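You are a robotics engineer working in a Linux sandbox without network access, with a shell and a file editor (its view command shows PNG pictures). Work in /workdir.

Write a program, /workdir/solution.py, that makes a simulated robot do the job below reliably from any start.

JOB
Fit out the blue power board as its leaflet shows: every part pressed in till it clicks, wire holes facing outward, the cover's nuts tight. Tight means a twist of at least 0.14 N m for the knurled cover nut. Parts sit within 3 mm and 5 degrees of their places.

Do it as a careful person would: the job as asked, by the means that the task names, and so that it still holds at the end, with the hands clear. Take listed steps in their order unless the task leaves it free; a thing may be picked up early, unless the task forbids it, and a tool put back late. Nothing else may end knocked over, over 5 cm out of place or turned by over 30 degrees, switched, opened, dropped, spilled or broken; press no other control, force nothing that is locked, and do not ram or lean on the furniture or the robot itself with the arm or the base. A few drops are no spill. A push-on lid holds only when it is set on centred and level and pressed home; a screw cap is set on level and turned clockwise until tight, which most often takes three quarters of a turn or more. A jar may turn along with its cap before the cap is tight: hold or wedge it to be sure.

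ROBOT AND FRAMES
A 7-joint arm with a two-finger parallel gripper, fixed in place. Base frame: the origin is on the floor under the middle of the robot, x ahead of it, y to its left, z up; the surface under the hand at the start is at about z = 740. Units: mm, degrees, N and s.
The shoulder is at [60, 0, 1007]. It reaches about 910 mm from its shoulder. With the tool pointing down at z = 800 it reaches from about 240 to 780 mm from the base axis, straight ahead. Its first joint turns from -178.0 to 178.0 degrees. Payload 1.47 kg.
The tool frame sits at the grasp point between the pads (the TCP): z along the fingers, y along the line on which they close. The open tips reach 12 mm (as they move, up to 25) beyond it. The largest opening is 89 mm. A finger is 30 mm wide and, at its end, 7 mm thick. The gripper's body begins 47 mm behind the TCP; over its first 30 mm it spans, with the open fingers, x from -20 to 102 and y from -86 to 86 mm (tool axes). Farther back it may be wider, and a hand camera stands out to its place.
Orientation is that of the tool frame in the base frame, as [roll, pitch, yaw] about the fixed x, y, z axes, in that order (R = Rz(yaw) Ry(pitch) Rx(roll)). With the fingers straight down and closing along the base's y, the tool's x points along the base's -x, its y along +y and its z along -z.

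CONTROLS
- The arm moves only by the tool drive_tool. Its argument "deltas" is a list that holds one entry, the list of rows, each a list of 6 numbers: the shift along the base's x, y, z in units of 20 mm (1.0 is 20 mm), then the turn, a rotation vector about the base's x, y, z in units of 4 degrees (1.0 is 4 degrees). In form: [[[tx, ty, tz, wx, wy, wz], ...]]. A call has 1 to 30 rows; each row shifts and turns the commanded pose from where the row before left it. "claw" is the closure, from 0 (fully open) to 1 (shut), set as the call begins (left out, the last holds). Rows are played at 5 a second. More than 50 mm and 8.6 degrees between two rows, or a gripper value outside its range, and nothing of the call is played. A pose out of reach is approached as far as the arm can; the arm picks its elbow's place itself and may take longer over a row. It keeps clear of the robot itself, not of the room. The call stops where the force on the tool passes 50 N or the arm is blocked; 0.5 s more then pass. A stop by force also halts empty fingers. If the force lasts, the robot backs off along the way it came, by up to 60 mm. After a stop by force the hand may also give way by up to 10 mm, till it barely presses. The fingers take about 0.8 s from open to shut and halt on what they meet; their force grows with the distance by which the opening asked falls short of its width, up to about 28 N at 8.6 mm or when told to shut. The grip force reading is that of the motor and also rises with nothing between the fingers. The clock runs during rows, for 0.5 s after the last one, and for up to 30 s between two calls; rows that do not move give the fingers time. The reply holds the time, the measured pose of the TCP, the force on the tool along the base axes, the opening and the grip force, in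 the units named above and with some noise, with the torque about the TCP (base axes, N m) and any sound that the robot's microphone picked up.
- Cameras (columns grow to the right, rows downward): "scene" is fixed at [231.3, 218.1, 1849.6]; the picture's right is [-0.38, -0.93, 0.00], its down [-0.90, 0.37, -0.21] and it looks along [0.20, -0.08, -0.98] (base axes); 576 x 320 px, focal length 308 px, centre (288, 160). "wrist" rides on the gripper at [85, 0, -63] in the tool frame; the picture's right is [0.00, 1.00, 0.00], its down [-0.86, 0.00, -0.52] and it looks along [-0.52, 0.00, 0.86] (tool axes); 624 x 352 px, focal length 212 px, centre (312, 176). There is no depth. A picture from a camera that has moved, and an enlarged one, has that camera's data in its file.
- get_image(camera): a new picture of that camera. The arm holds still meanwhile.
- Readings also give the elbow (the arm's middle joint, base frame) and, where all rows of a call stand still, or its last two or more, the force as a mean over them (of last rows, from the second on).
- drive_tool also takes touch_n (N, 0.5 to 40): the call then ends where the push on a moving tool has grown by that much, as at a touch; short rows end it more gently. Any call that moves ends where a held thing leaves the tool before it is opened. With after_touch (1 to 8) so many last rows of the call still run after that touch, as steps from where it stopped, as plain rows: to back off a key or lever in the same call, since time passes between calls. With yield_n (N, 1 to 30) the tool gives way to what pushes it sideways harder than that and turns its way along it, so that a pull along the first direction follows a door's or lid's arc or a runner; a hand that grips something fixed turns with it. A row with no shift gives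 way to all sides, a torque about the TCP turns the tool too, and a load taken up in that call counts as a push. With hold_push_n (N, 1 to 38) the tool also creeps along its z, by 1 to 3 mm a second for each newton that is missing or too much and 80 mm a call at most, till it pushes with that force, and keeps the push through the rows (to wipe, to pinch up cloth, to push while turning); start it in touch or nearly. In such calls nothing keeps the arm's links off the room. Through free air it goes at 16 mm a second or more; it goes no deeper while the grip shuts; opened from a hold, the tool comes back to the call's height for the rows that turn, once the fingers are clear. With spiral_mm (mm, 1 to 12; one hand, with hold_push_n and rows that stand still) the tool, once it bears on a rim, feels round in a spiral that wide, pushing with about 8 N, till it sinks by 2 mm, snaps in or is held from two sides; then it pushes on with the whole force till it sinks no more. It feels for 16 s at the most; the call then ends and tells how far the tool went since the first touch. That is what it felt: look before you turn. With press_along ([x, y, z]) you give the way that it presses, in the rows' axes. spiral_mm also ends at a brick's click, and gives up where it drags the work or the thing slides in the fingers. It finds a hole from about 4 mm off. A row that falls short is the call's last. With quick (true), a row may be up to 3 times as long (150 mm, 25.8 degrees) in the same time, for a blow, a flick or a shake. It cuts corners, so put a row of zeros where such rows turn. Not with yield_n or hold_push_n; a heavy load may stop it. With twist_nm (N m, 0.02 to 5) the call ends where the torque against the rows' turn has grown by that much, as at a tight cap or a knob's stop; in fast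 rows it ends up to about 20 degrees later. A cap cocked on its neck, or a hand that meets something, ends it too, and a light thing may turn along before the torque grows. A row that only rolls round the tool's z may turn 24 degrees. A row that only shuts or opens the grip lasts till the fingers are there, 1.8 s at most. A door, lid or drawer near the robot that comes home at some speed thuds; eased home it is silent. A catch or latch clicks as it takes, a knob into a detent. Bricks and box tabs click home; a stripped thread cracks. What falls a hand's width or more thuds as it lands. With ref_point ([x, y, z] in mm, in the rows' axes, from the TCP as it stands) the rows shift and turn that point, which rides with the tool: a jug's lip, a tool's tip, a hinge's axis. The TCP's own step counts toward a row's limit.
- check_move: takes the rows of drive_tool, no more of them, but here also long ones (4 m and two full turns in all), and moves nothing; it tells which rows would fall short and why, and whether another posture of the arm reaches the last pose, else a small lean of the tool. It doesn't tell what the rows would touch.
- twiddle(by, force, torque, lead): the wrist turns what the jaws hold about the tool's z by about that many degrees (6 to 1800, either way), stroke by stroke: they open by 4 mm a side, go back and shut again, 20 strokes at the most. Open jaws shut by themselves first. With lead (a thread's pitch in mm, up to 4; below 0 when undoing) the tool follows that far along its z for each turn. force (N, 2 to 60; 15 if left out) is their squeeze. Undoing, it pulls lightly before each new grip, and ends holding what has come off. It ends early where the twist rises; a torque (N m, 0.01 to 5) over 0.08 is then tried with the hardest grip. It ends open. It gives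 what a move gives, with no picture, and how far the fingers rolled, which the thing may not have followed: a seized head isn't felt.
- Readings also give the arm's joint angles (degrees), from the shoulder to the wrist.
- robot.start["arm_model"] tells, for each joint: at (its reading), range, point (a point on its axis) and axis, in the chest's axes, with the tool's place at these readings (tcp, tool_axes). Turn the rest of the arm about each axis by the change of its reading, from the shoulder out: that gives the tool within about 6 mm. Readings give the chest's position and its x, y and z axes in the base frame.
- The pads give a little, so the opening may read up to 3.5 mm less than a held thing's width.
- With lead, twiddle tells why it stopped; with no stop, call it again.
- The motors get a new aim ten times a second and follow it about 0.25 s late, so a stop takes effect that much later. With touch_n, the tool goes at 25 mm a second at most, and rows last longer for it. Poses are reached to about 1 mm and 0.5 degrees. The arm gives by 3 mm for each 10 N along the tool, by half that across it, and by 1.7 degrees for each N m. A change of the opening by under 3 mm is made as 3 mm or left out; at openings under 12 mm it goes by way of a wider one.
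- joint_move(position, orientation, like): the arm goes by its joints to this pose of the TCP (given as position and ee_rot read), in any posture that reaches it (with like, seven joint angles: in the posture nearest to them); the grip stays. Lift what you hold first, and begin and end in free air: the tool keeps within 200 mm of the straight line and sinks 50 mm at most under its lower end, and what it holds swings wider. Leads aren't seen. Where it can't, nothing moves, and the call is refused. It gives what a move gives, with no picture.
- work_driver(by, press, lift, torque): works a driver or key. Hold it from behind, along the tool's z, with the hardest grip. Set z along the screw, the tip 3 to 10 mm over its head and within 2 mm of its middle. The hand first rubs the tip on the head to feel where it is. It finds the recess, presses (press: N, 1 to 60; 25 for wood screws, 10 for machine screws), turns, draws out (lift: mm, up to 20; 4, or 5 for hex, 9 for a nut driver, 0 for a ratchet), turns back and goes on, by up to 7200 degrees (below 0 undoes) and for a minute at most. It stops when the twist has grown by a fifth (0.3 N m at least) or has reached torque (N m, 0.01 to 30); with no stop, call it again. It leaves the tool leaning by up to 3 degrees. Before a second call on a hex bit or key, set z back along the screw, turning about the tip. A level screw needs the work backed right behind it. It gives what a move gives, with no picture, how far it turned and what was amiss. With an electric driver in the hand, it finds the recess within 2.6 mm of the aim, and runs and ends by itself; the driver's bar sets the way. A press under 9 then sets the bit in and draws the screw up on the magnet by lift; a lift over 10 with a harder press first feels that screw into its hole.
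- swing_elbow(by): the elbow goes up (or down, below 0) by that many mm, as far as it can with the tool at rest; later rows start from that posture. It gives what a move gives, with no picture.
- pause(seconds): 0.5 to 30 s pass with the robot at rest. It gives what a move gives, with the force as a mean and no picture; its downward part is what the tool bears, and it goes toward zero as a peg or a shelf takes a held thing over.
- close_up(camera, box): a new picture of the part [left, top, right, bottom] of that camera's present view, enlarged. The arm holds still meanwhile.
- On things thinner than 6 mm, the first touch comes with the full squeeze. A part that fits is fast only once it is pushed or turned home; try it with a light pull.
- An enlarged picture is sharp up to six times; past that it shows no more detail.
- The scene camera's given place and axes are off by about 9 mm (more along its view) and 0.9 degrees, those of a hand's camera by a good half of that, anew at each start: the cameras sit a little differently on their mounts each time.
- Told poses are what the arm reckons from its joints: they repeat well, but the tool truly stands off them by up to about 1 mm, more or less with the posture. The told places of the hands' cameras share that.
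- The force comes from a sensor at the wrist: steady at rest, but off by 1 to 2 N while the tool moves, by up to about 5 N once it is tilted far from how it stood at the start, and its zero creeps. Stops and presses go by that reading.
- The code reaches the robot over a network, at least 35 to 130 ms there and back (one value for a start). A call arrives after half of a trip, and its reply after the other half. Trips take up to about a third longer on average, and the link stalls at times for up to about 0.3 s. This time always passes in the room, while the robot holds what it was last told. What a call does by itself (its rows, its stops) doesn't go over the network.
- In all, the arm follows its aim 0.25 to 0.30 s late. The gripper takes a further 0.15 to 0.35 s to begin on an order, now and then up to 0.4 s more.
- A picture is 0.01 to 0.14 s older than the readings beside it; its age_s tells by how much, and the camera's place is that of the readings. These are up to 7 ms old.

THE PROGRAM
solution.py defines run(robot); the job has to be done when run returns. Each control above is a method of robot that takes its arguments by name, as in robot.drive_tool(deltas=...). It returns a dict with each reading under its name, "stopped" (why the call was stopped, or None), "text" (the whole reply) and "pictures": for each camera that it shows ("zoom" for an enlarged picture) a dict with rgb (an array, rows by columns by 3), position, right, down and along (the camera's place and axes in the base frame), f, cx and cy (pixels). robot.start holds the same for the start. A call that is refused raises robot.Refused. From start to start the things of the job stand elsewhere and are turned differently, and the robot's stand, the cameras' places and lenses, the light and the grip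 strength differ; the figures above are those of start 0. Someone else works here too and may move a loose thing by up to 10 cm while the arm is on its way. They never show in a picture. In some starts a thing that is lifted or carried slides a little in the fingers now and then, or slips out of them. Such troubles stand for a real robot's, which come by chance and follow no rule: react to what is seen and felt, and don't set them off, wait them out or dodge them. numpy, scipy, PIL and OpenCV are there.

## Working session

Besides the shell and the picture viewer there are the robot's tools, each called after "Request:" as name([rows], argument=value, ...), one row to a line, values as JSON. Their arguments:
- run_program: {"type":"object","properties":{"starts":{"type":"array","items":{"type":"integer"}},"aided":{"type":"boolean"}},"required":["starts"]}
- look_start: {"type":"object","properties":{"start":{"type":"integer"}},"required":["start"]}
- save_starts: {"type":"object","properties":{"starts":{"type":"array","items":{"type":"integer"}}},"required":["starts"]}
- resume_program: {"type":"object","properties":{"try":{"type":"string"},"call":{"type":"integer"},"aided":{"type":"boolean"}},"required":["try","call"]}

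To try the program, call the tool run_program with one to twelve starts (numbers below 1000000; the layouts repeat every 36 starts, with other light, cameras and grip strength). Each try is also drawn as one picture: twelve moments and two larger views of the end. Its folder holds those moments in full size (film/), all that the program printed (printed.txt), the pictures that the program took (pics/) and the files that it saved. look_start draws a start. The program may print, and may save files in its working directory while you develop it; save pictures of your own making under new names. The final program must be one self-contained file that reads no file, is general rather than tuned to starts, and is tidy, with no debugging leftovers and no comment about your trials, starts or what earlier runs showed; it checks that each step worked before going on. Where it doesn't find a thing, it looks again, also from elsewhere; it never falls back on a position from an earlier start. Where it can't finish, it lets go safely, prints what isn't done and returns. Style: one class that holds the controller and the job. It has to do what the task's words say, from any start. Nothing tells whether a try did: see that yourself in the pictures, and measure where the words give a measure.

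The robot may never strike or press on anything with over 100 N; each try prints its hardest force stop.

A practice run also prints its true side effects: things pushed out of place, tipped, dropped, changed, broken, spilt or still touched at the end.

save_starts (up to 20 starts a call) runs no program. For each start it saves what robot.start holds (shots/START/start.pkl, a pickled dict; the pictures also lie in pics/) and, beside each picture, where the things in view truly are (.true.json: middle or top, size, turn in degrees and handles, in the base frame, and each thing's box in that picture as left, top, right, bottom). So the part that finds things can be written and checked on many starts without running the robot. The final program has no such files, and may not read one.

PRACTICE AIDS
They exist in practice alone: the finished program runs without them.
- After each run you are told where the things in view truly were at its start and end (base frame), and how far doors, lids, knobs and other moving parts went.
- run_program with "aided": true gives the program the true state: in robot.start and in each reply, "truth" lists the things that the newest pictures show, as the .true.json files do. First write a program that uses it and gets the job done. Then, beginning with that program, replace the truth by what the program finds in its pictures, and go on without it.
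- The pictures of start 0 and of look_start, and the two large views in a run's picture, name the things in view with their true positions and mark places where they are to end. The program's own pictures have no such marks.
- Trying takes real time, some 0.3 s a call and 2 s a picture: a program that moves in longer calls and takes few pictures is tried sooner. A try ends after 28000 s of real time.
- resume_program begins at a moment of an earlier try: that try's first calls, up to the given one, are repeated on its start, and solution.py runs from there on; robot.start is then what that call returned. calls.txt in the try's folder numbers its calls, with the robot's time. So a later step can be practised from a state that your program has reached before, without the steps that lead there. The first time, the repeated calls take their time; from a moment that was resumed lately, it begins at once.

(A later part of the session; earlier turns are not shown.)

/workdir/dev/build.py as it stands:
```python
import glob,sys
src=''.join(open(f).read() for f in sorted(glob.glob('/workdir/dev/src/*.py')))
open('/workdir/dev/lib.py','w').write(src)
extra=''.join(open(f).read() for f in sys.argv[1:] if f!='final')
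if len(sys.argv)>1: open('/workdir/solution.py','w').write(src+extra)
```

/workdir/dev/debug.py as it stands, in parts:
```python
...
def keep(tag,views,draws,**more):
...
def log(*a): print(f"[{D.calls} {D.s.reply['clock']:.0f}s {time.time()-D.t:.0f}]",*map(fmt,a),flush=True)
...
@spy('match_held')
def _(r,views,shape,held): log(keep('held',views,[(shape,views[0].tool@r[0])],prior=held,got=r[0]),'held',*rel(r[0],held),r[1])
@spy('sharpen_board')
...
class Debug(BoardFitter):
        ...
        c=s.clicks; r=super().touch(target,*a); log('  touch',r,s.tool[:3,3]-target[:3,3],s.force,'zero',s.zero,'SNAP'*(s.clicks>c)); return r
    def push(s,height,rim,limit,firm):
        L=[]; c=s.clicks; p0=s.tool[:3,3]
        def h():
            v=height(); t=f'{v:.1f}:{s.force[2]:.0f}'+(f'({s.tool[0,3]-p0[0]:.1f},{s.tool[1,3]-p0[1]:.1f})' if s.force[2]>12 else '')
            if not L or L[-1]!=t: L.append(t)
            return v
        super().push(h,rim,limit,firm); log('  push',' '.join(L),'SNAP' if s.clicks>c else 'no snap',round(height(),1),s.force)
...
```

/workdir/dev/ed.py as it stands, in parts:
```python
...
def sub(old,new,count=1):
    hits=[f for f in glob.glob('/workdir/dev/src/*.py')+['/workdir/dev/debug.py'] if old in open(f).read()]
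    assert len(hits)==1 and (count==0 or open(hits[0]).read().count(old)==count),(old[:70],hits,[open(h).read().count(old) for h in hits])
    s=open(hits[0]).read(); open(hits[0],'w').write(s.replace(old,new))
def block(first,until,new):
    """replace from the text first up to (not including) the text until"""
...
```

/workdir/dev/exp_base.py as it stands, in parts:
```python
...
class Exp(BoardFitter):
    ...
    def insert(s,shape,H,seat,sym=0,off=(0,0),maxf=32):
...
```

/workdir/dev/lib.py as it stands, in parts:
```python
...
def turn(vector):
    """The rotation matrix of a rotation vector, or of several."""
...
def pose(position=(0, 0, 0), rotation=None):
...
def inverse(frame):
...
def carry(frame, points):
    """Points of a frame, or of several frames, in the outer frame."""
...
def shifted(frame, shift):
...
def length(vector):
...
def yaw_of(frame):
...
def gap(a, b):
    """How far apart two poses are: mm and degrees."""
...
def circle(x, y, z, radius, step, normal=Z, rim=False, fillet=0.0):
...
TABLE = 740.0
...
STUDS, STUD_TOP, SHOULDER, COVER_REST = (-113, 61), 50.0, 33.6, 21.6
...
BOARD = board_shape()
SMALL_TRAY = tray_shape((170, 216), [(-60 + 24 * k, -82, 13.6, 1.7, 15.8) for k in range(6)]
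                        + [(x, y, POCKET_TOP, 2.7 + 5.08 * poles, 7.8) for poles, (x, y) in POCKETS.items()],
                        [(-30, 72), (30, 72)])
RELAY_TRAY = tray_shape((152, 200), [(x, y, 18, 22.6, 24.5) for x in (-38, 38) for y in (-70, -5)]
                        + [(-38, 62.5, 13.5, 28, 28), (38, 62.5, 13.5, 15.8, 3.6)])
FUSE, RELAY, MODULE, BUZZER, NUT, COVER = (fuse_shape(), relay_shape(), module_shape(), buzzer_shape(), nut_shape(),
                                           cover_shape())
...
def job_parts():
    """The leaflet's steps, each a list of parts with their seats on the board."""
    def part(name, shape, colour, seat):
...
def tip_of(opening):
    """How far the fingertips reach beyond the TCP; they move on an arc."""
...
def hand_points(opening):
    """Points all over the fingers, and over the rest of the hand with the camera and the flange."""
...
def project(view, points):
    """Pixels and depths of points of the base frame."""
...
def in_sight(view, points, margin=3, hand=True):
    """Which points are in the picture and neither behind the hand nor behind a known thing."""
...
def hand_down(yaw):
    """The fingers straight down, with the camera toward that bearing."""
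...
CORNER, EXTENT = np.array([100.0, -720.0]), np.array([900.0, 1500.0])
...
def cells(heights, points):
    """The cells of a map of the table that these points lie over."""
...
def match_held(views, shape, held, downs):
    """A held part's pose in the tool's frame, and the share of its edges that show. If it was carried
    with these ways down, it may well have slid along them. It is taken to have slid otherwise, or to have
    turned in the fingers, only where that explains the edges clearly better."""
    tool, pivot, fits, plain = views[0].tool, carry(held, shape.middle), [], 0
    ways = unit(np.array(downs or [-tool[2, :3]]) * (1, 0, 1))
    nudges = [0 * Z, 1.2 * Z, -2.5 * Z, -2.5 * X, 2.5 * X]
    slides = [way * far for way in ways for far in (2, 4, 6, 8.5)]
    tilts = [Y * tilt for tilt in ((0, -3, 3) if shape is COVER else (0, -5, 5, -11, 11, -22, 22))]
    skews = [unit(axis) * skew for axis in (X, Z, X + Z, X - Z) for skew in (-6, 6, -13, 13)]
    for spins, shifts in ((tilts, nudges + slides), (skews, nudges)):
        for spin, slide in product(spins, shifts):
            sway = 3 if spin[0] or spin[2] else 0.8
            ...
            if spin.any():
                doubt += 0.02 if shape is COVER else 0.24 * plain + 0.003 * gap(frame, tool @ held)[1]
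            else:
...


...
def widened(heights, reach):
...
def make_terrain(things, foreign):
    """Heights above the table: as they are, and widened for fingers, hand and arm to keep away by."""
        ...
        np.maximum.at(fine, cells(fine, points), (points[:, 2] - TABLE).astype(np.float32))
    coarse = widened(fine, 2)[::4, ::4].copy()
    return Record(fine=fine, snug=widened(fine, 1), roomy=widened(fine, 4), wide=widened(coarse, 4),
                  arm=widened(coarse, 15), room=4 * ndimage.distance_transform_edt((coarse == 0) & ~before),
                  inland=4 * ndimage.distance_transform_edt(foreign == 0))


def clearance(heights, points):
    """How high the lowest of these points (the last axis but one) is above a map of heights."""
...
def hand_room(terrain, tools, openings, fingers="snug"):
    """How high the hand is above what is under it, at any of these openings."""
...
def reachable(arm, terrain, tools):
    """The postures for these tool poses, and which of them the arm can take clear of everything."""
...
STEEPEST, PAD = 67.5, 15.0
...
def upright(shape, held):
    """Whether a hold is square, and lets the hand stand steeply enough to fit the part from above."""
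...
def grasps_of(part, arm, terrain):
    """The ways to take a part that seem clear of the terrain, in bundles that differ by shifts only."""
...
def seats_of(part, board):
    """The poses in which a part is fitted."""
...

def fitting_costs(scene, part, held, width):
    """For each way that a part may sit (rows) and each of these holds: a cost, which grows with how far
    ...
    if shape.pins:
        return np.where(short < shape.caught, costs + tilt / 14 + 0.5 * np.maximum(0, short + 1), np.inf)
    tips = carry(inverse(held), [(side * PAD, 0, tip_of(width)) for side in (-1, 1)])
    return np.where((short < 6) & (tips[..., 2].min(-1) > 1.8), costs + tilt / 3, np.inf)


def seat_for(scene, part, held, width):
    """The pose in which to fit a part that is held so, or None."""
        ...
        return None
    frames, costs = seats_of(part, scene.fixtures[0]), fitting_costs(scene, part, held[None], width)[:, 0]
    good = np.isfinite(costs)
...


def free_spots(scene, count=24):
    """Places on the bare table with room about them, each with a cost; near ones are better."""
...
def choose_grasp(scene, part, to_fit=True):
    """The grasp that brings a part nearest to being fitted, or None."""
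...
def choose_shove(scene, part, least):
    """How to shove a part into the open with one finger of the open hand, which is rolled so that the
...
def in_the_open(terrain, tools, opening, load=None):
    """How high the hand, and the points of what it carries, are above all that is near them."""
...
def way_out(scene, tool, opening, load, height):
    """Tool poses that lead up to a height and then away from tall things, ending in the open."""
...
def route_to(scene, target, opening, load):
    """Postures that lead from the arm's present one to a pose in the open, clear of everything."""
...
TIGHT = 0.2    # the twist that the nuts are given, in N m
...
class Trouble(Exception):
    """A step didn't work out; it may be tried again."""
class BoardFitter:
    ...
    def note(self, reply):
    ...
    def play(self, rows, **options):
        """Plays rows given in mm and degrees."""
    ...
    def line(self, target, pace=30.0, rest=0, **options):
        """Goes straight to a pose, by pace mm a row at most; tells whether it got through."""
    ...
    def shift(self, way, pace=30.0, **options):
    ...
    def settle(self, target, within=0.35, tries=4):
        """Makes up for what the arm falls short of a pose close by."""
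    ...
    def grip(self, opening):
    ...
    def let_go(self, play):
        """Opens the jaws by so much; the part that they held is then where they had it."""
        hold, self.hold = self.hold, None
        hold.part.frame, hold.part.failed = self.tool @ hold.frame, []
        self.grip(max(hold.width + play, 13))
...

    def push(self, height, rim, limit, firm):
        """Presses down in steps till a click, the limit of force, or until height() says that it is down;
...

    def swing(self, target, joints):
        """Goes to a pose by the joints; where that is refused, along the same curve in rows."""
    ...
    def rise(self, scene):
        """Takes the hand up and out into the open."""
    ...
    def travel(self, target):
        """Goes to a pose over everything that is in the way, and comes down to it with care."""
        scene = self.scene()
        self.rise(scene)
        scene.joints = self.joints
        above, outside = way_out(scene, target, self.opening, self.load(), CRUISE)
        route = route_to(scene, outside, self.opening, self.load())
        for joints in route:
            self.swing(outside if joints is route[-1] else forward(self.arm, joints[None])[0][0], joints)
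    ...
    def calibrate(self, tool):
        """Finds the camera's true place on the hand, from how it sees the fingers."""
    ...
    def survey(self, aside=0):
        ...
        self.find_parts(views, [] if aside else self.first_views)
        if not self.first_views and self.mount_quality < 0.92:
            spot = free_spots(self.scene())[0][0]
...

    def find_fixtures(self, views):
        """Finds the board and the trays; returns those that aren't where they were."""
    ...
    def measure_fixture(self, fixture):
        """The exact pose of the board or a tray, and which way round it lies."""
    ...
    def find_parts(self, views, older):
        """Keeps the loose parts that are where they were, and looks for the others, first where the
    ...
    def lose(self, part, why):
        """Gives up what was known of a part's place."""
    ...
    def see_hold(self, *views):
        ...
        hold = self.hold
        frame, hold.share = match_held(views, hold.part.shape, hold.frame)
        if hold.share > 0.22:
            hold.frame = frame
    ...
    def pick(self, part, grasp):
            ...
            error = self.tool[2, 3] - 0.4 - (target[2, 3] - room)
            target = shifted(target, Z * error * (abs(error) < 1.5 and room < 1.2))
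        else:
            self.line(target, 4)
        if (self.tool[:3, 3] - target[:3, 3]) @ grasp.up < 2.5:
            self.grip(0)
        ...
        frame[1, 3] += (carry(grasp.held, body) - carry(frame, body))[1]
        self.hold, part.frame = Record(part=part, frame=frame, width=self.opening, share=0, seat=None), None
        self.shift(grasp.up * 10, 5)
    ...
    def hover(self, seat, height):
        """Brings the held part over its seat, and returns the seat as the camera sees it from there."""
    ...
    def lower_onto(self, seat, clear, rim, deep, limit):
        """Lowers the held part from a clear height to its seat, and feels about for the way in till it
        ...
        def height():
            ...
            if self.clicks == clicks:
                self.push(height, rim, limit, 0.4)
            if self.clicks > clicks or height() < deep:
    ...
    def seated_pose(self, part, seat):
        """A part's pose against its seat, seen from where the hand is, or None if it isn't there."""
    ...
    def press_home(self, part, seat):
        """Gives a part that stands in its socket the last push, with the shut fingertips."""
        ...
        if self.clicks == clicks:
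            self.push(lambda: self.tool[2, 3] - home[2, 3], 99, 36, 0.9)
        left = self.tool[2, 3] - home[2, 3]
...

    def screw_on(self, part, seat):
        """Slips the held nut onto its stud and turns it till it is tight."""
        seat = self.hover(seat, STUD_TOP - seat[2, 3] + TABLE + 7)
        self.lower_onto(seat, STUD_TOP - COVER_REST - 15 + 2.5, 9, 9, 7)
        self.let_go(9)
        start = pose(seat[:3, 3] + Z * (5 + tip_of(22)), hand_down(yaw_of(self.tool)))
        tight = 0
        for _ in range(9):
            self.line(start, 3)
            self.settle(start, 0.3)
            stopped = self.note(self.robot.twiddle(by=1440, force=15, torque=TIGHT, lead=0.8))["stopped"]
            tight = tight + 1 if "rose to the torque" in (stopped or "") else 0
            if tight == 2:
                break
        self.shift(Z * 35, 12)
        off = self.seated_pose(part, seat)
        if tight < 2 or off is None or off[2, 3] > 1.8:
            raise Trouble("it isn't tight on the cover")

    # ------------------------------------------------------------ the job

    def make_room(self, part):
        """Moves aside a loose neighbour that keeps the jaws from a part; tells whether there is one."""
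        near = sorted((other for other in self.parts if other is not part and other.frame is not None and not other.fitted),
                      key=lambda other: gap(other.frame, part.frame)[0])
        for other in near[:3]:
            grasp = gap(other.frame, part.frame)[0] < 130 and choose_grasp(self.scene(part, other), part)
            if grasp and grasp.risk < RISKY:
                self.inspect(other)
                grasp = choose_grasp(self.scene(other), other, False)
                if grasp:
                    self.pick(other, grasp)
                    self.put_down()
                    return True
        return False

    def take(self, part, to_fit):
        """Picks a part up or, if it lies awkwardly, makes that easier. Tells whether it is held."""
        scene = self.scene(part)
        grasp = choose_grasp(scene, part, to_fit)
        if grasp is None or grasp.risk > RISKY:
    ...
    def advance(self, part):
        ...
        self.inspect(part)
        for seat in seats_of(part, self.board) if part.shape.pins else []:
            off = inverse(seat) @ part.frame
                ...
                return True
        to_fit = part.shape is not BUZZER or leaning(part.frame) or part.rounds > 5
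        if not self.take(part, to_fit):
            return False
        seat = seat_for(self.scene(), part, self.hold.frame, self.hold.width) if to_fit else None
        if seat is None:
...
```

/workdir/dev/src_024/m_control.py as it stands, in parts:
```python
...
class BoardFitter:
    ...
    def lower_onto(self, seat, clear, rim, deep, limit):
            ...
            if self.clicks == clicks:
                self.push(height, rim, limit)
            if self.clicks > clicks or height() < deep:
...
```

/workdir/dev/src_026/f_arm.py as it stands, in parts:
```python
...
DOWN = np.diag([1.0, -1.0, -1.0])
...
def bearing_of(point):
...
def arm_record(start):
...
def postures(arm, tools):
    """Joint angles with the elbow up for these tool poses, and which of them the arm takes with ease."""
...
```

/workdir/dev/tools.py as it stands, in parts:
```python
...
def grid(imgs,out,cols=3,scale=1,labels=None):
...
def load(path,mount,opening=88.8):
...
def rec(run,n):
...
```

```bash
cd /workdir/dev; cat > /tmp/e.py <<'E'
import sys; sys.path.insert(0,'/workdir/dev')
from ed import *
block('''    def push(self, height, rim, limit, firm):''','''    def swing(''','''    def push(self, height, rim, limit, rocking=False):
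        """Presses down in steps till a click, the limit of force, or until height() says that it is down;
        above the height rim it presses gently. It gives way to the sides, but takes back the arm's own
        drift under the load. It either rocks a part that sticks, or stops where one slides off."""
        first, sent, clicks, rocked = self.tool[:3, 3], np.zeros(3), self.clicks, 0
        for _ in range(32):
            rocked += rocking and self.force[2] > 18.5
            astray = first + turn(Z * 100 * rocked)[:, 0] * min(0.6 * rocked, 1.6) - self.tool[:3, 3]
            aside = 0.2 * self.force * (self.force[2] > 2) + (0.9 if rocking else 0.4) * astray * (self.force[2] > 4)
            step = np.r_[aside[:2], -1.9 * (self.force[2] < limit)]
            self.play([np.r_[step, 0, 0, 0], np.zeros(6), np.zeros(6)])
            sent += step
            slid = self.force[2] > 11 and length((self.tool[:3, 3] - first)[:2]) > 2.4
            spent = rocked > 8 if rocking else slid or self.force[2] > (limit if height() < rim else min(limit, 13))
            if self.clicks > clicks or height() < -2.5 or spent:
                break
        self.play([np.r_[0.9 * (self.tool[:3, 3] - first - sent), 0, 0, 0], np.zeros(6), np.zeros(6)])

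''')
sub('self.push(height, rim, limit, 0.4)','self.push(height, rim, limit)')
sub('99, 36, 0.9)','99, 36, True)')
sub('def push(s,height,rim,limit,firm):','def push(s,height,rim,limit,firm=False):')
sub('0.24 * plain','0.2 * plain')
sub('''match_held(views, hold.part.shape, hold.frame)
''','''match_held(views, hold.part.shape, hold.frame, downs)
''')
sub('''        hold = self.hold
        frame, hold.share''','''        hold, down = self.hold, -self.tool[2, :3]
        downs = [hold.down, hold.down + down, down] if hold.carried else []
        hold.down, hold.carried = down, False
        frame, hold.share''')
sub('share=0, seat=None), None','carried=False), None')
sub('''        scene = self.scene()
        self.rise(scene)
        scene.joints = self.joints
''','''        scene = self.scene()
        if self.hold:
            self.hold.carried = True
        self.rise(scene)
        scene.joints = self.joints
''')
sub("def _(r,views,shape,held): log(keep('held',views,[(shape,views[0].tool@r[0])],prior=held,got=r[0])","def _(r,views,shape,held,downs): log(keep('held',views,[(shape,views[0].tool@r[0])],prior=held,got=r[0],downs=downs)")
E
python3 /tmp/e.py; python3 build.py; cat > st.py <<'E'
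from tools import *
def state(run,call):
    d=pickle.load(open(glob.glob(f'/workdir/runs/{run}*/s{call:04d}.pkl')[0],'rb')); P={p.name:p for s in job_parts() for p in s}
    F=[Record(name=n,shape=sh,frame=d['frames'][n],colour=None) for n,sh in (("board", BOARD), ("small tray", SMALL_TRAY), ("relay tray", RELAY_TRAY))]
    for p in P.values(): p.frame=d['frames'][p.name]; p.fitted=p.name in d['fitted']
    arm=arm_record({**pickle.load(open('/workdir/shots/0/start.pkl','rb')),**{k:v for k,v in d['start'].items() if k!='pictures'}})
    def scene(*ab): return Record(arm=arm,joints=np.array([0,0,0,120,0,60,0.]),fixtures=F,terrain=make_terrain([t for t in F+list(P.values()) if t.frame is not None and not any(t is a for a in ab)],d['foreign'].astype(np.float32)))
    return P,scene,d
E
cat > /tmp/s.py <<'E'
import sys; sys.path.insert(0,'/workdir/dev')
from st import *
for run,call,name,n,w in (('026_start41',257,'brown fuse',24,19.2),('026_start56',836,'right nut',76,20.5)):
    P,scene,d=state(run,call); p=P[name]; r=rec(run,n); sc=scene(p)
    for held,ww in ((r.prior,round(w+.4)),(r.got,w)):
        tools=seats_of(p,sc.fixtures[0])@inverse(held)
        print(name,upright(p.shape,held),'short',-hand_room(sc.terrain,tools,(ww,ww+5)),fitting_costs(sc,p,held[None],ww)[:,0],reachable(sc.arm,sc.terrain,shifted(tools,Z*6))[1],carry(inverse(held), [(side * PAD, 0, tip_of(ww)) for side in (-1, 1)])[:,2])
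P,scene,d=state('026_start60',1043); p=P['left nut']; sc=scene(p); print(p.frame[:3,3])
for t in range(0,80,10):
    for yaw in (0,180):
        R=turn(Z*bearing_of(p.frame[:3,3]))@turn(Y*-t)@DOWN@turn(Z*yaw); T=pose(p.frame[:3,3]+Z*8-R[:,2]*20,R)[None]; print(t,yaw,postures(sc.arm,T)[1],postures(sc.arm,shifted(T,Z*40))[1],reachable(sc.arm,sc.terrain,T)[1],hand_room(sc.terrain,T,(32,)).round(1),end=' | ')
    print()
print(len(list(grasps_of(p,sc.arm,sc.terrain))))
cv2.imwrite('/tmp/a.png',np.clip(sc.terrain.fine*5,0,255).astype(np.uint8)[::-1,::-1])
E
python3 /tmp/s.py; cat src/f_arm.py | sed -n 1,75p
```

```text
brown fuse True short [ 5.32 16.92] [inf inf] [ True  True] [ 5.99 -4.36]
brown fuse True short [ 5.35 16.95] [inf inf] [ True  True] [ 5.98 -4.4 ]
right nut True short [-1.7  -1.68 -1.67 -1.66 -1.66 -1.66 -1.66 -1.66 -1.66 -1.66 -1.66 -1.67] [inf inf inf inf inf inf inf inf inf inf inf inf] [ True  True  True  True  True  True  True  True  True  True  True  True] [1.75 1.77]
right nut True short [-1.63 -1.62 -1.61 -1.59 -1.6  -1.59 -1.59 -1.59 -1.59 -1.59 -1.6  -1.59] [inf inf inf inf inf inf inf inf inf inf inf inf] [ True  True  True  True  True  True  True  True  True  True  True  True] [1.69 1.74]
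[ 867.   -137.77  741.14]
0 0 [False] [False] [False] [-172.] | 0 180 [False] [False] [False] [-172.] | 
10 0 [False] [False] [False] [-152.7] | 10 180 [False] [False] [False] [-152.7] | 
20 0 [False] [False] [False] [-151.6] | 20 180 [False] [False] [False] [-151.6] | 
30 0 [ True] [ True] [ True] [-149.5] | 30 180 [False] [False] [False] [-149.5] | 
40 0 [ True] [ True] [ True] [-142.1] | 40 180 [False] [False] [False] [-142.1] | 
50 0 [ True] [ True] [ True] [-140.1] | 50 180 [False] [False] [False] [-140.1] | 
60 0 [ True] [ True] [False] [-135.] | 60 180 [False] [False] [False] [-135.] | 
70 0 [ True] [ True] [False] [-136.1] | 70 180 [False] [False] [False] [-136.1] | 
0
# ---------------------------------------------------------------- the arm's kinematics

DOWN = np.diag([1.0, -1.0, -1.0])


def hand_down(yaw):
    """The fingers straight down, with the camera toward that bearing."""
    return turn(Z * yaw) @ DOWN


def bearing_of(point):
    return np.degrees(np.arctan2(point[..., 1], point[..., 0]))


def wrapped(angle):
    return (angle + 180) % 360 - 180


def arm_record(start):
    model = start["arm_model"]
    chest = pose(start["chest position"], np.array(start["chest axes"], float).T)
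    return Record(at=np.array(model["at"]), limits=np.array(model["range"]), points=carry(chest, model["point"]),
                  axes=unit(np.array(model["axis"]) @ chest[:3, :3].T),
                  tool=chest @ pose(model["tcp"], Rotation.from_matrix(np.array(model["tool_axes"]).T).as_matrix()))


def forward(arm, joints):
    """For rows of joint angles: the tool's poses, and each joint's point and axis."""
    frame, points, axes = np.tile(np.eye(4), (len(joints), 1, 1)), [], []
    for k in range(7):
        points.append(carry(frame, arm.points[k]))
        axes.append(frame[:, :3, :3] @ arm.axes[k])
        rotation = turn((joints[:, k, None] - arm.at[k]) * arm.axes[k])
        frame = frame @ pose(arm.points[k] - rotation @ arm.points[k], rotation)
    return frame @ arm.tool, np.stack(points, 1), np.stack(axes, 1)


def postures(arm, tools):
    """Joint angles with the elbow up for these tool poses, and which of them the arm takes with ease."""
    wrist = tools[:, :3, 3] - 247 * tools[:, :3, 2]
    bearing = bearing_of(wrist)
    local = np.swapaxes(turn(Z * bearing[:, None]), 1, 2) @ tools[:, :3, :3]
    joints = np.tile([0.0, 0, 0, 125, 0, 55, 0], (len(tools), 1))
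    joints[:, 0] = bearing
    joints[:, 6] = -np.degrees(np.arctan2(local[:, 1, 0] + local[:, 0, 1], local[:, 0, 0] - local[:, 1, 1]))
    freedom = np.array([1, 1, 0.02, 1, 0.6, 1, 1])
    for step in range(30):
        frame, points, axes = forward(arm, joints)
        twist = np.radians(turn_vector(tools[:, :3, :3] @ np.swapaxes(frame[:, :3, :3], 1, 2)))
        error = np.c_[tools[:, :3, 3] - frame[:, :3, 3], 200 * twist]
        if step == 29 or length(error).max() < 0.2:
            break
        rows = np.concatenate([np.cross(axes, frame[:, None, :3, 3] - points), 200 * axes], 2) * freedom[:, None]
        square = np.swapaxes(rows, 1, 2) @ rows + np.eye(6) * 150
        change = np.degrees(rows @ np.linalg.solve(square, error[..., None]))[..., 0] * freedom
        joints += change * np.minimum(1, 25 / (np.abs(change).max(1, keepdims=True) + 1e-9))
        joints[:, 3] = np.maximum(joints[:, 3], 30)
    joints[:, 6] = wrapped(joints[:, 6])
    room = np.minimum(joints - arm.limits[:, 0], arm.limits[:, 1] - joints).min(1)
    return joints, (length(error) < 1.5) & (room > 5) & (np.abs(joints[:, 4]) < 110)


def bent_to(arm, joints, position):
    """The posture with the same wrist that has the TCP at this position."""
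    joints = joints.copy()
    for _ in range(12):
        frame, points, axes = forward(arm, joints[None])
        rows = np.cross(axes[0], frame[0, :3, 3] - points[0])[[0, 1, 3]]
        change = np.linalg.solve(rows @ rows.T + np.eye(3) * 900, rows @ (position - frame[0, :3, 3]))
        joints[[0, 1, 3]] += np.clip(np.degrees(change), -15, 15)
        joints = np.clip(joints, arm.limits[:, 0] + 2, arm.limits[:, 1] - 2)
    return joints


def joint_route(arm, first, last, depth=3):
```

```bash
cd /workdir/dev; python3 - <<'E'
import cv2,numpy as np
a=cv2.imread('/tmp/a.png'); b=cv2.imread('/workdir/runs/026_start60/film.png'); print(a.shape,b.shape)
import glob; print(sorted(glob.glob('/workdir/runs/026_start60/film/*'))[:3])
c=cv2.imread(sorted(glob.glob('/workdir/runs/026_start60/film/*'))[0]); print(c.shape)
s=600/a.shape[0]; a=cv2.resize(a,None,fx=s,fy=s); s=600/c.shape[0]; c=cv2.resize(c,None,fx=s,fy=s)
cv2.imwrite('/tmp/b.png',np.hstack([a,c]))
E
sed -n 1,66p src/g_world.py; sed -n 104,220p src/g_world.py
```

```text
(900, 1500, 3) (1000, 1280, 3)
['/workdir/runs/026_start60/film/00_0s.png', '/workdir/runs/026_start60/film/01_103s.png', '/workdir/runs/026_start60/film/02_206s.png']
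(400, 640, 3)
# ---------------------------------------------------------------- the table seen from above

CORNER, EXTENT = np.array([100.0, -720.0]), np.array([900.0, 1500.0])


def table_grid(cell, z):
    x, y = np.meshgrid(*[a + np.arange(0, b, cell) for a, b in zip(CORNER, EXTENT)], indexing="ij")
    return np.stack([x, y, np.full(x.shape, z)], -1).astype(np.float32)


def cells(heights, points):
    """The cells of a map of the table that these points lie over."""
    scale = heights.shape[0] / EXTENT[0]
    return tuple(np.clip(((points[..., k] - CORNER[k]) * scale + 0.5).astype(np.int32), 0, heights.shape[k] - 1)
                 for k in range(2))


def mosaic(views, feature, cell, z):
    """The mean over the views of a feature's image on the level z, and how many views see each cell."""
    grid, total, count = table_grid(cell, z), None, 0
    for view in views:
        pixels, depth = project(view, grid)
        seen = (depth > 20) & ((pixels > 2) & (pixels < view.size - 3)).all(-1) & (sample(open_mask(view).astype(np.uint8), pixels) > 0)
        rows, columns = np.flatnonzero(seen.any(1)), np.flatnonzero(seen.any(0))
        image = np.atleast_3d(feature(view).astype(np.float32))
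        total = np.zeros(grid.shape[:2] + image.shape[2:], np.float32) if total is None else total
        if seen.any():
            window = np.s_[rows[0]:rows[-1] + 1, columns[0]:columns[-1] + 1]
            values = [sample(image[..., k], pixels[window]) for k in range(image.shape[2])]
            total[window] += np.dstack(values) * seen[window][..., None]
        count = count + seen
    return total / np.maximum(count, 1).astype(np.float32)[..., None], count


def rectangles(image, cell, size, count):
    """The best places for a rectangle that is higher in this map than what lies around it."""
    side = int(length(image.shape)) | 1
    best, found = np.full(image.shape, -9, np.float32), []
    yaws = np.zeros(image.shape)
    inner = np.round(np.array(size) / cell / 2).astype(int) * 2 - 1
    outer = inner + 2 * int(round(9 / cell)) + 2
    for yaw in range(0, 180, 2):
        spin = turn(Z * -yaw)[:2, :2]
        warp = np.c_[spin, side // 2 - spin @ image.shape / 2]
        turned = cv2.warpAffine(image.T, warp, (side, side), borderMode=cv2.BORDER_REPLICATE)
        sums = [cv2.boxFilter(turned, -1, (int(a), int(b)), normalize=False) for a, b in (inner, inner + 2, outer)]
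        score = sums[0] / inner.prod() - (sums[2] - sums[1]) / (outer.prod() - (inner + 2).prod())
        score = cv2.warpAffine(score, warp, image.shape, flags=cv2.INTER_LINEAR | cv2.WARP_INVERSE_MAP).T
        yaws[score > best], best = yaw, np.maximum(best, score)
    for _ in range(count):
        i, j = np.unravel_index(np.argmax(best), best.shape)
        found.append((best[i, j], flat_pose(*(CORNER + np.array([i, j]) * cell), TABLE, yaws[i, j])))
        best[max(0, i - int(50 / cell)):i + int(50 / cell), max(0, j - int(50 / cell)):j + int(50 / cell)] = -9
    return found


def views_of(views, point, count, margin=15):
    """Those views that show a point best: near, and from different sides."""
    showing = [view for view in views if in_sight(view, point[None], margin)[0]]
    showing.sort(key=lambda view: project(view, point)[1] / view.f * (2 - unit(view.camera[:3, 3] - point)[2]))
    return showing[:count]


FLAT = (9, 9, 1, 0.5, 0.5, 9)


            if share > least:
                best, least = frame, share
    return best


def find_cover(views):
    """The cover's pose on the table, which looks a little warmer through it, or None."""
    maps, _ = mosaic(views, lambda view: np.dstack([view.tinge @ (1, -1) * view.bare, view.bare]), 3, TABLE + 9)
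    clear = cv2.erode((maps[..., 1] > 0.9).astype(np.uint8), np.ones((3, 3), np.uint8))
    contrast, frame = rectangles((maps[..., 0] * clear).astype(np.float32), 3, (194, 36), 1)[0]
    return frame if contrast > 0.03 else None


def carve(views):
    """Heights above the table, in cells of 4 mm, of all that is neither bare table nor a known thing."""
    for view in views:
        known = (view.backdrop > 0) & ((view.backdrop != tone_of(None)) | (length(view.chroma) < 0.45))
        view.clear = cv2.morphologyEx((view.bare | known).astype(np.uint8), cv2.MORPH_OPEN, np.ones((5, 5), np.uint8))
    levels = (2, 10, 20, 30, 45, 65, 100, 150, 500)
    heights = solid = None
    for level, above in zip(levels, levels[1:]):
        share, count = mosaic(views, lambda view: view.clear, 4, TABLE + level)
        closed = share[..., 0] * count < 0.5
        if heights is None:
            heights, solid, doubtful = np.zeros(closed.shape, np.float32), closed, share[..., 0] < 0.95
        solid = solid & closed
        heights[solid | closed & doubtful & (count > 0) & (level <= 30)] = above
    return heights


def bulky(heights):
    """Where a map of heights shows something far larger than any part."""
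    labels, _ = ndimage.label(ndimage.binary_opening(heights > 0, np.ones((3, 3))))
    return (np.bincount(labels.ravel()) * 16 > 6000)[labels] & (labels > 0)


def peaks(image, shunned, least):
    """The highest places of a map with cells of 2 mm, as (value, point)."""
    smooth = cv2.GaussianBlur(image, (0, 0), 2)
    tops = (smooth >= ndimage.maximum_filter(smooth, 7)) & (image > least) & ~shunned
    found = [(image[i, j], np.r_[CORNER + np.array([i, j]) * 2, TABLE + 8]) for i, j in np.argwhere(tops)]
    return sorted(found, key=lambda peak: -peak[0])


def signs_of(view, colour):
    """Where a part of this colour may be. On a backdrop like it, its sharp edges and bright marks tell."""
    masked = view.backdrop == tone_of(colour)
    if not masked.any():
        return likeness(view, colour)
    strange = cv2.erode(masked.astype(np.uint8), np.ones((9, 9), np.uint8)) > 0
    bright = strange & (view.colour[..., 0] > 2 * np.median(view.colour[masked][:, 0]) + 10)
    sharp = strange & (ridges(view)[0] > 0.6) & (cv2.dilate(view.explained, np.ones((5, 5), np.uint8)) == 0)
    marks = cv2.GaussianBlur((sharp + 3.0 * bright).astype(np.float32), (0, 0), 6)
    return np.where(masked, 0.75 * marks / (marks + 0.08), likeness(view, colour))


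def add_changes(view, old):
    """Marks where a view differs from an older one from the same place."""
    pixels = np.mgrid[:view.size[1], :view.size[0]][::-1].transpose(1, 2, 0)
    before = np.log(sample(old.soft, project(old, on_level(view, pixels, TABLE + 10))[0]) + 10)
    now, near = np.log(view.soft + 10), np.ones((5, 5), np.uint8)
    now -= np.median(now - before, (0, 1))
    changed = np.maximum(now - cv2.dilate(before, near), cv2.erode(before, near) - now).max(2) > 0.16
    view.changed = cv2.morphologyEx(changed.astype(np.uint8), cv2.MORPH_CLOSE, np.ones((9, 9), np.uint8))


def new_signs_of(view, colour):
    """Where something of this colour has come to lie since the older view."""
    return view.changed * np.minimum(1, 2 * likeness(view, colour))


def plausible(found):
    """Whether a match is good enough; on a backdrop of the part's own colour only edges tell."""
    vivid = found.fill > 0.62 and tone_of(found.colour) != tone_of(None)
    return found.score > 25 and found.fill > 0.38 and found.share > (0.2 if vivid else 0.3 if 0.62 < found.fill < 0.9 else 0.38)


def take_stock(views, missing, known, signs_in, least, shunned, ground):
    """Looks for the missing parts where their signs pass least, away from the known ones, and gives
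    each that it finds its pose. Two maps tell where not to look, and how high a part may lie."""
    colours = sorted({part.colour for part in missing})
    maps, _ = mosaic(views, lambda view: np.dstack([signs_in(view, colour) for colour in colours]), 2, TABLE + 8)
    maps = cv2.GaussianBlur(maps, (0, 0), 1.6).reshape(maps.shape)
    taken, scores, matches = [(part.shape, part.frame) for part in known], [], []
    for value, spot in peaks(maps.max(2), np.kron(shunned, np.ones((2, 2), bool)), least)[:10 + 3 * len(missing)]:
        near = views_of(views, spot + Z * 14, 4)
        spot[2] += min(50, ground[cells(ground, spot)])
        signs = dict(zip(colours, maps[tuple(((spot[:2] - CORNER) / 2).astype(int))]))
        kinds = {(id(part.shape), part.colour): part for part in missing if signs[part.colour] > 0.6 * value
                 and all(length(spot[:2] - place[:2]) > 15 for place in part.refuted)}
        if not near or not kinds or any(within(shape, frame, spot, 5) for shape, frame in taken):
            continue
        tried = {kind: match_part(near, part.shape, part.colour, spot,
                                  (spot[2] - TABLE) / 4 + 2 + part.shape.radius * (0.3 if value > 0.85 else 0.6), False) for kind, part in kinds.items()}
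        best = max(tried.values(), key=lambda found: found.score)
        if best.fill > 0.3:
            best = max(best, match_part(near, best.shape, best.colour, carry(best.frame, best.shape.middle), 4), key=lambda found: found.score)
        tried[id(best.shape), best.colour] = best
        if not plausible(best) or any(within(shape, frame, carry(best.frame, best.shape.middle), 2) for shape, frame in taken):
            continue
        taken.append((best.shape, best.frame))
        shade = shade_of(near, best)
        row = [tried.get((id(part.shape), part.colour)) for part in missing]
        scores.append([0 if found is None or found.score < 0.6 * best.score else
                       found.score * np.exp(-(colour_gap(shade, found.colour) / 0.3) ** 2) for found in row])
        matches.append(row)
    for i, j in zip(*linear_sum_assignment(np.reshape(scores, (-1, len(missing))), maximize=True)):
        if scores[i][j] > 5:
            missing[j].frame = matches[i][j].frame


def within(shape, frame, point, margin):
    local = carry(inverse(frame), point)
    return bool((local > shape.corners.min(0) - margin).all() and (local < shape.corners.max(0) + margin).all())
```

View /tmp/b.png

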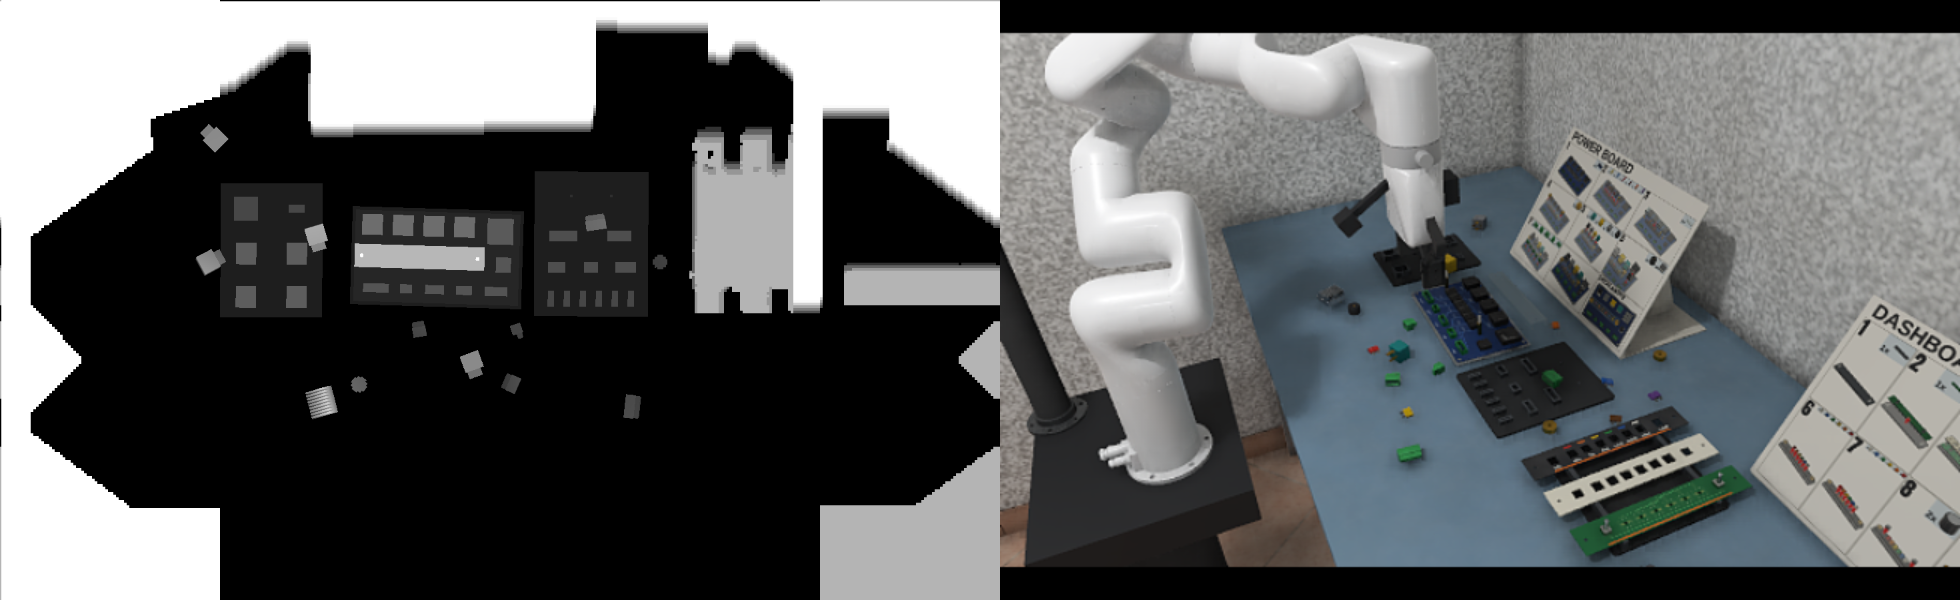

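```bash
cd /workdir/dev; cat > /tmp/s.py <<'E'
import sys; sys.path.insert(0,'/workdir/dev')
from st import *
P,scene,d=state('026_start60',1043); p=P['left nut']; sc=scene(p)
r=rec('026_start60',1); ims=[]
for v in r.views:
    if in_sight(v,np.array([[850,-120,760.]]),5)[0]:
        im=gam(v.rgb,1.2).copy()
        for y,c in ((-105,(255,0,0)),(-115,(0,255,0))):
          for x in range(800,900,6):
            px=project(v,np.array([x,y,740+(x-800)*2.1]))[0]; cv2.circle(im,tuple(px.round().astype(int).tolist()),1,c,-1)
        ims.append(im)
r=rec('026_start60',85); ims+=[gam(v.rgb,1.2) for v in r.views]
grid(ims[:9],'/tmp/a.png',3)
f=d['foreign']; i,j=cells(f,np.array([867,-138.])); print(f[i-20:i+6:3,j-2:j+12]); print(CORNER[1]+4*np.arange(j-2,j+12))
E
python3 /tmp/s.py
```

```text
[[  0   0   0   0   0   0   0   0   0   0   0   0   0   0]
 [  0   0   0   0   0   0   0   0   0   0   0   0   0   0]
 [  0   0   0   0   0   0   0   0   0  25  33  33  33  33]
 [  0   0   0   0   0   0   0   0   0  50  59  59  59  59]
 [  0   0   0   0   0   0   0   0  33  76  84  84  84  84]
 [  0   0   0   0   0   0   0   0  59 101 110 110 110 110]
 [  0   0   0   0   0   0   0   0  84 127 135 135 135 135]
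 [  0   0   0   0   0   0   0   0 110 152 161 161 161 161]
 [  0   0   0   0   0   0   0   0 135 178 186 186 186 186]]
[-144. -140. -136. -132. -128. -124. -120. -116. -112. -108. -104. -100.  -96.  -92.]
```

View /tmp/a.png

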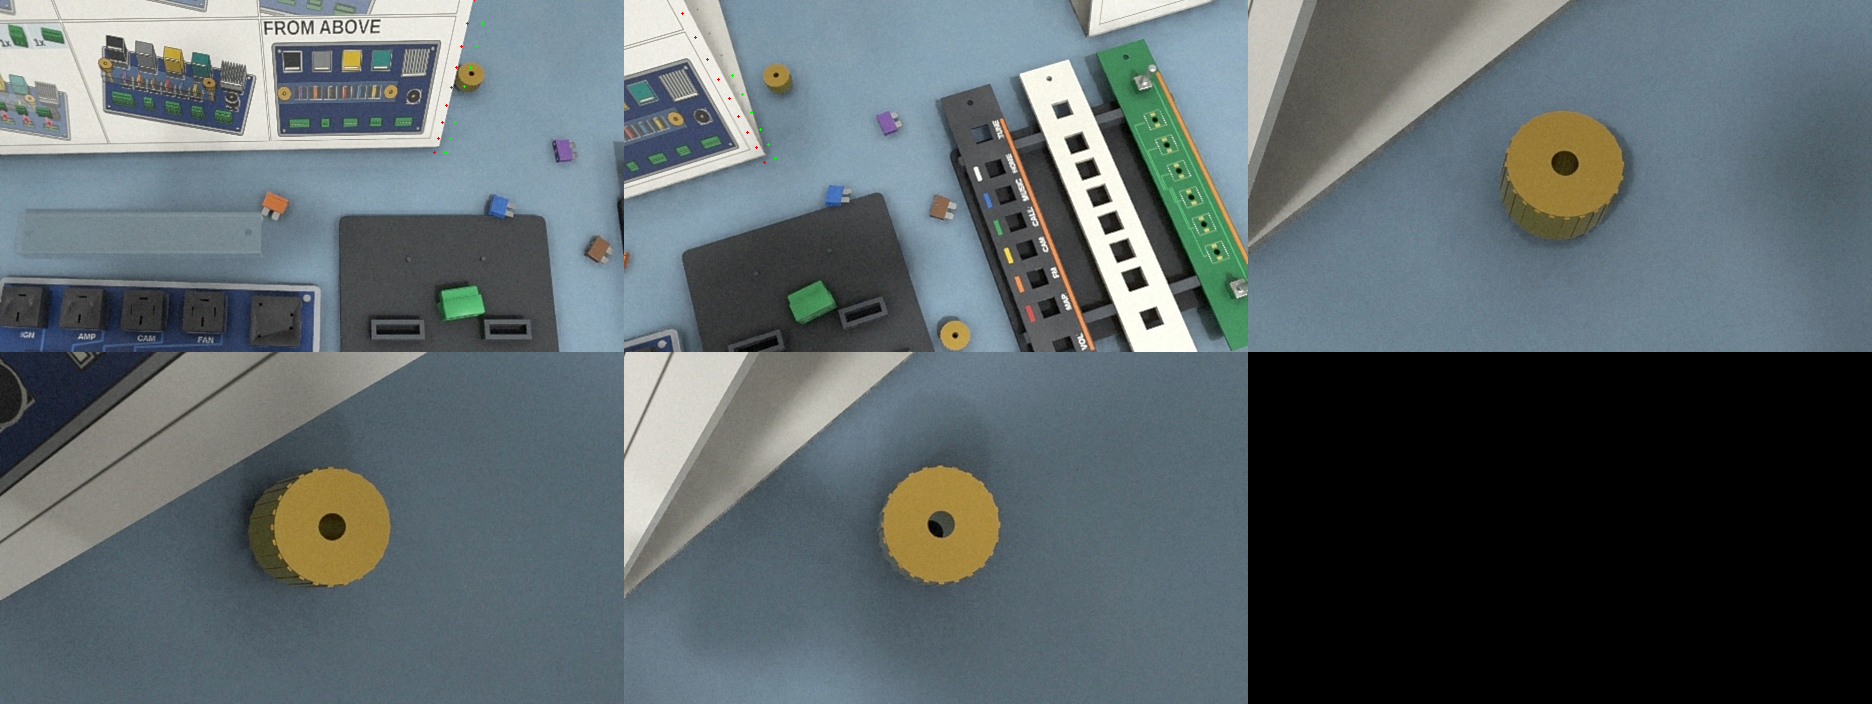

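```bash
cd /workdir/dev; cat > /tmp/s.py <<'E'
import sys; sys.path.insert(0,'/workdir/dev')
from st import *
P,scene,d=state('026_start60',1043); p=P['left nut']; sc=scene(p)
for az in range(10,70,5):
  print(az,end=': ')
  for t in (37,45,52,60,67):
    R=turn(Z*az)@turn(Y*-t)@DOWN; c=np.r_[p.frame[:2,3],741]; T=pose(c+R@(PAD,0,-tip_of(22))+R@(-8,0,0)*0,R)[None]
    T=shifted(T,R[:,2]*(1,1,0)*2)
    tips,rest=hand_points(27)
    print('%d%d %4.0f %4.0f'%(postures(sc.arm,T)[1][0],reachable(sc.arm,sc.terrain,T)[1][0],clearance(sc.terrain.snug,carry(T,tips))[0],clearance(sc.terrain.roomy,carry(T,rest))[0]),end=' | ')
  print()
E
python3 /tmp/s.py
```

```text
10: 11 -144 -132 | 11 -136  -93 | 11 -126  -77 | 00 -118  -69 | 00 -109  -60 | 
15: 11 -166 -123 | 11 -127  -84 | 11 -124  -72 | 11 -111  -61 | 00  -91  -47 | 
20: 11 -160 -123 | 11 -155  -76 | 11 -118  -68 | 11 -109  -50 | 00  -89  -38 | 
25: 11 -158 -123 | 11 -148  -76 | 11 -137  -51 | 11  -92  -35 | 11  -85    5 | 
30: 11 -158 -123 | 11 -146  -66 | 11 -136  -51 | 11  -90    7 | 11  -81    5 | 
35: 00 -151 -115 | 11 -140  -66 | 11 -130  -21 | 11 -116   13 | 11  -76   -7 | 
40: 00 -149 -115 | 00 -138  -66 | 11 -127  -12 | 11 -116   16 | 11  -72   -9 | 
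45: 00 -143 -123 | 00 -131  -58 | 00 -120  -12 | 00 -107    1 | 00  -66  -16 | 
50: 00 -141 -132 | 00 -129  -58 | 00 -119   -4 | 00  -73    4 | 00  -59  -16 | 
55: 00 -134 -132 | 00 -123  -58 | 00 -111    5 | 00  -67    4 | 00  -55  -16 | 
60: 00 -126 -132 | 00 -121  -66 | 00 -103    5 | 00  -65    4 | 00    0  -16 | 
65: 00 -126 -123 | 00 -112  -75 | 00  -93   22 | 00  -56    4 | 00    0  -16 | 
```

```bash
cd /workdir/dev; cat > /tmp/e.py <<'E'
import sys; sys.path.insert(0,'/workdir/dev')
from ed import *
sub('''    coarse = widened(fine, 2)[::4, ::4].copy()
    return Record(fine=fine, snug=widened(fine, 1), roomy''','''    coarse = widened(fine, 2)[::4, ::4].copy()
    low = np.where(fine > 60, -widened(-fine, 7), fine)  # fingertips find room under the leaflet's edge
    return Record(fine=fine, snug=widened(low, 1), roomy''')
sub('''def fitting_costs(scene, part, held, width):''','''def fitting_costs(scene, part, held, width, grace=0.0):''')
sub('short < shape.caught, costs','short < shape.caught + grace, costs')
sub('min(-1) > 1.8), costs','min(-1) > 1.8 - grace), costs')
sub('''def seat_for(scene, part, held, width):''','''def seat_for(scene, part, held, width, grace=0.0):''')
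sub('''    frames, costs = seats_of(part, scene.fixtures[0]), fitting_costs(scene, part, held[None], width)[:, 0]''','''    frames, costs = seats_of(part, scene.fixtures[0]), fitting_costs(scene, part, held[None], width, grace)[:, 0]''')
sub('self.hold.frame, self.hold.width) if to_fit','self.hold.frame, self.hold.width, 0.9) if to_fit')
sub('''            target = shifted(target, Z * error * (abs(error) < 1.5 and room < 1.2))
''','''            target = shifted(target, Z * error * (abs(error) < 1.5 and room < 1.2))
            if target[2, 3] - self.tool[2, 3] > 0.5:
                self.shift(Z * (target[2, 3] - self.tool[2, 3] - 0.2))
''')
block('''        if not self.first_views and self.mount_quality < 0.92:''','''    def find_fixtures''','''        again = not self.first_views and self.mount_quality < 0.92
        self.first_views = self.first_views or views
        if again:
            spot = free_spots(self.scene())[0][0]
            self.calibrate(pose(spot + turn(Z * bearing_of(spot)) @ (85, 0, 105), hand_down(bearing_of(spot))))
        for fixture in shifted_fixtures:
            self.measure_fixture(fixture)
        if again and gap(views[0].camera, views[0].tool @ self.mount)[1] > 0.3:
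            for view in views:
                view.camera = view.tool @ self.mount
            self.find_parts(views, [])
        self.stale = False

''')
block('''    def screw_on(''','''    # ------------------------------------------------------------ the job''','''    def screw_on(self, part, seat):
        """Slips the held nut onto its stud and tightens it."""
        seat = self.hover(seat, STUD_TOP - seat[2, 3] + TABLE + 7)
        self.lower_onto(seat, STUD_TOP - COVER_REST - 15 + 2.5, 9, 9, 7)
        self.let_go(9)
        self.tighten(part, seat)

    def tighten(self, part, seat):
        """Turns the nut between the open jaws till the twist has twice risen to what is asked."""
        start, tight = pose(seat[:3, 3] + Z * (5 + tip_of(22)), hand_down(yaw_of(self.tool))), 0
        for _ in range(9):
            self.line(start, 3)
            self.settle(start, 0.3)
            stopped = self.note(self.robot.twiddle(by=1440, force=15, torque=TIGHT, lead=0.8))["stopped"]
            tight = tight + 1 if "rose to the torque" in (stopped or "") else 0
            if tight == 2:
                break
        self.shift(Z * 35, 12)
        off = self.seated_pose(part, seat)
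        if tight < 2 or off is None or off[2, 3] > 4:
            raise Trouble("it isn't tight on the cover")

    def finish(self, part):
        """Takes up the work on a part that is already in its socket or on a stud; tells whether it was."""
        for other in (other for other in self.parts if other is part or other.shape is part.shape is NUT):
            for seat in seats_of(other, self.board):
                off, turned = (inverse(seat) @ part.frame)[:3, 3], gap(seat, part.frame)[1]
                if part.shape.pins and length(off[:2]) < 2.5 and off[2] < part.shape.pins - 0.4 and turned < 12:
                    self.press_home(part, seat)
                    return True
                if part.shape is NUT and length(off[:2]) < 4.5 and off[2] < 11:
                    if other.fitted:
                        self.lose(part, f"that is the {other.name}")
                    part.seat, other.seat = other.seat, part.seat
                    seat = shifted(seat, np.r_[part.frame[:2, 3] - seat[:2, 3], 0])
                    self.grip(36)
                    self.travel(pose(seat[:3, 3] + Z * (9 + tip_of(22)), hand_down(bearing_of(seat[:3, 3]))))
                    self.tighten(part, seat)
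                    return True
        return False

''')
block('''        for seat in seats_of(part, self.board) if part.shape.pins else []:''','''        to_fit = part.shape''','''        if self.finish(part):
            return True
''')
E
python3 /tmp/e.py; python3 build.py; cat > /tmp/s.py <<'E'
import sys; sys.path.insert(0,'/workdir/dev')
from st import *
P,scene,d=state('026_start60',1043); p=P['left nut']; sc=scene(p); t=time.time()
g=choose_grasp(sc,p); print(g and (g.purpose,g.cost,g.risk,g.tool,g.opening),time.time()-t)
if g:
    print(choose_shove(sc,p,3))
    top=shifted(g.tool,g.up*40); W=way_out(sc,top,g.opening,np.zeros((0,3)),75); print([w[:3,3] for w in W],[in_the_open(sc.terrain,w[None],g.opening) for w in W],[reachable(sc.arm,sc.terrain,w[None])[1] for w in W])
    R=route_to(sc,W[1],g.opening,np.zeros((0,3))); print(R)
E
python3 /tmp/s.py
```

```text
(1, np.float64(11.91476554777365), np.float64(4.894374317153144), array([[   0.43,    0.53,    0.73,  855.51],
       [   0.26,   -0.85,    0.46, -145.18],
       [   0.87,   -0.  ,   -0.5 ,  769.07],
       [   0.  ,    0.  ,    0.  ,    1.  ]]), np.float64(26.487928220536674)) 0.4054388999938965
None
[array([ 855.59, -145.32,  841.15]), array([ 808.28, -129.16,  871.15])] [array([-83.68]), array([22.22])] [array([ True]), array([ True])]
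[array([-15.22,  23.55,   0.02, 101.62,  42.26,  50.96, -56.7 ]), array([ -18.02,   47.48,    0.04,   79.7 ,   84.52,   41.92, -113.41])]
```

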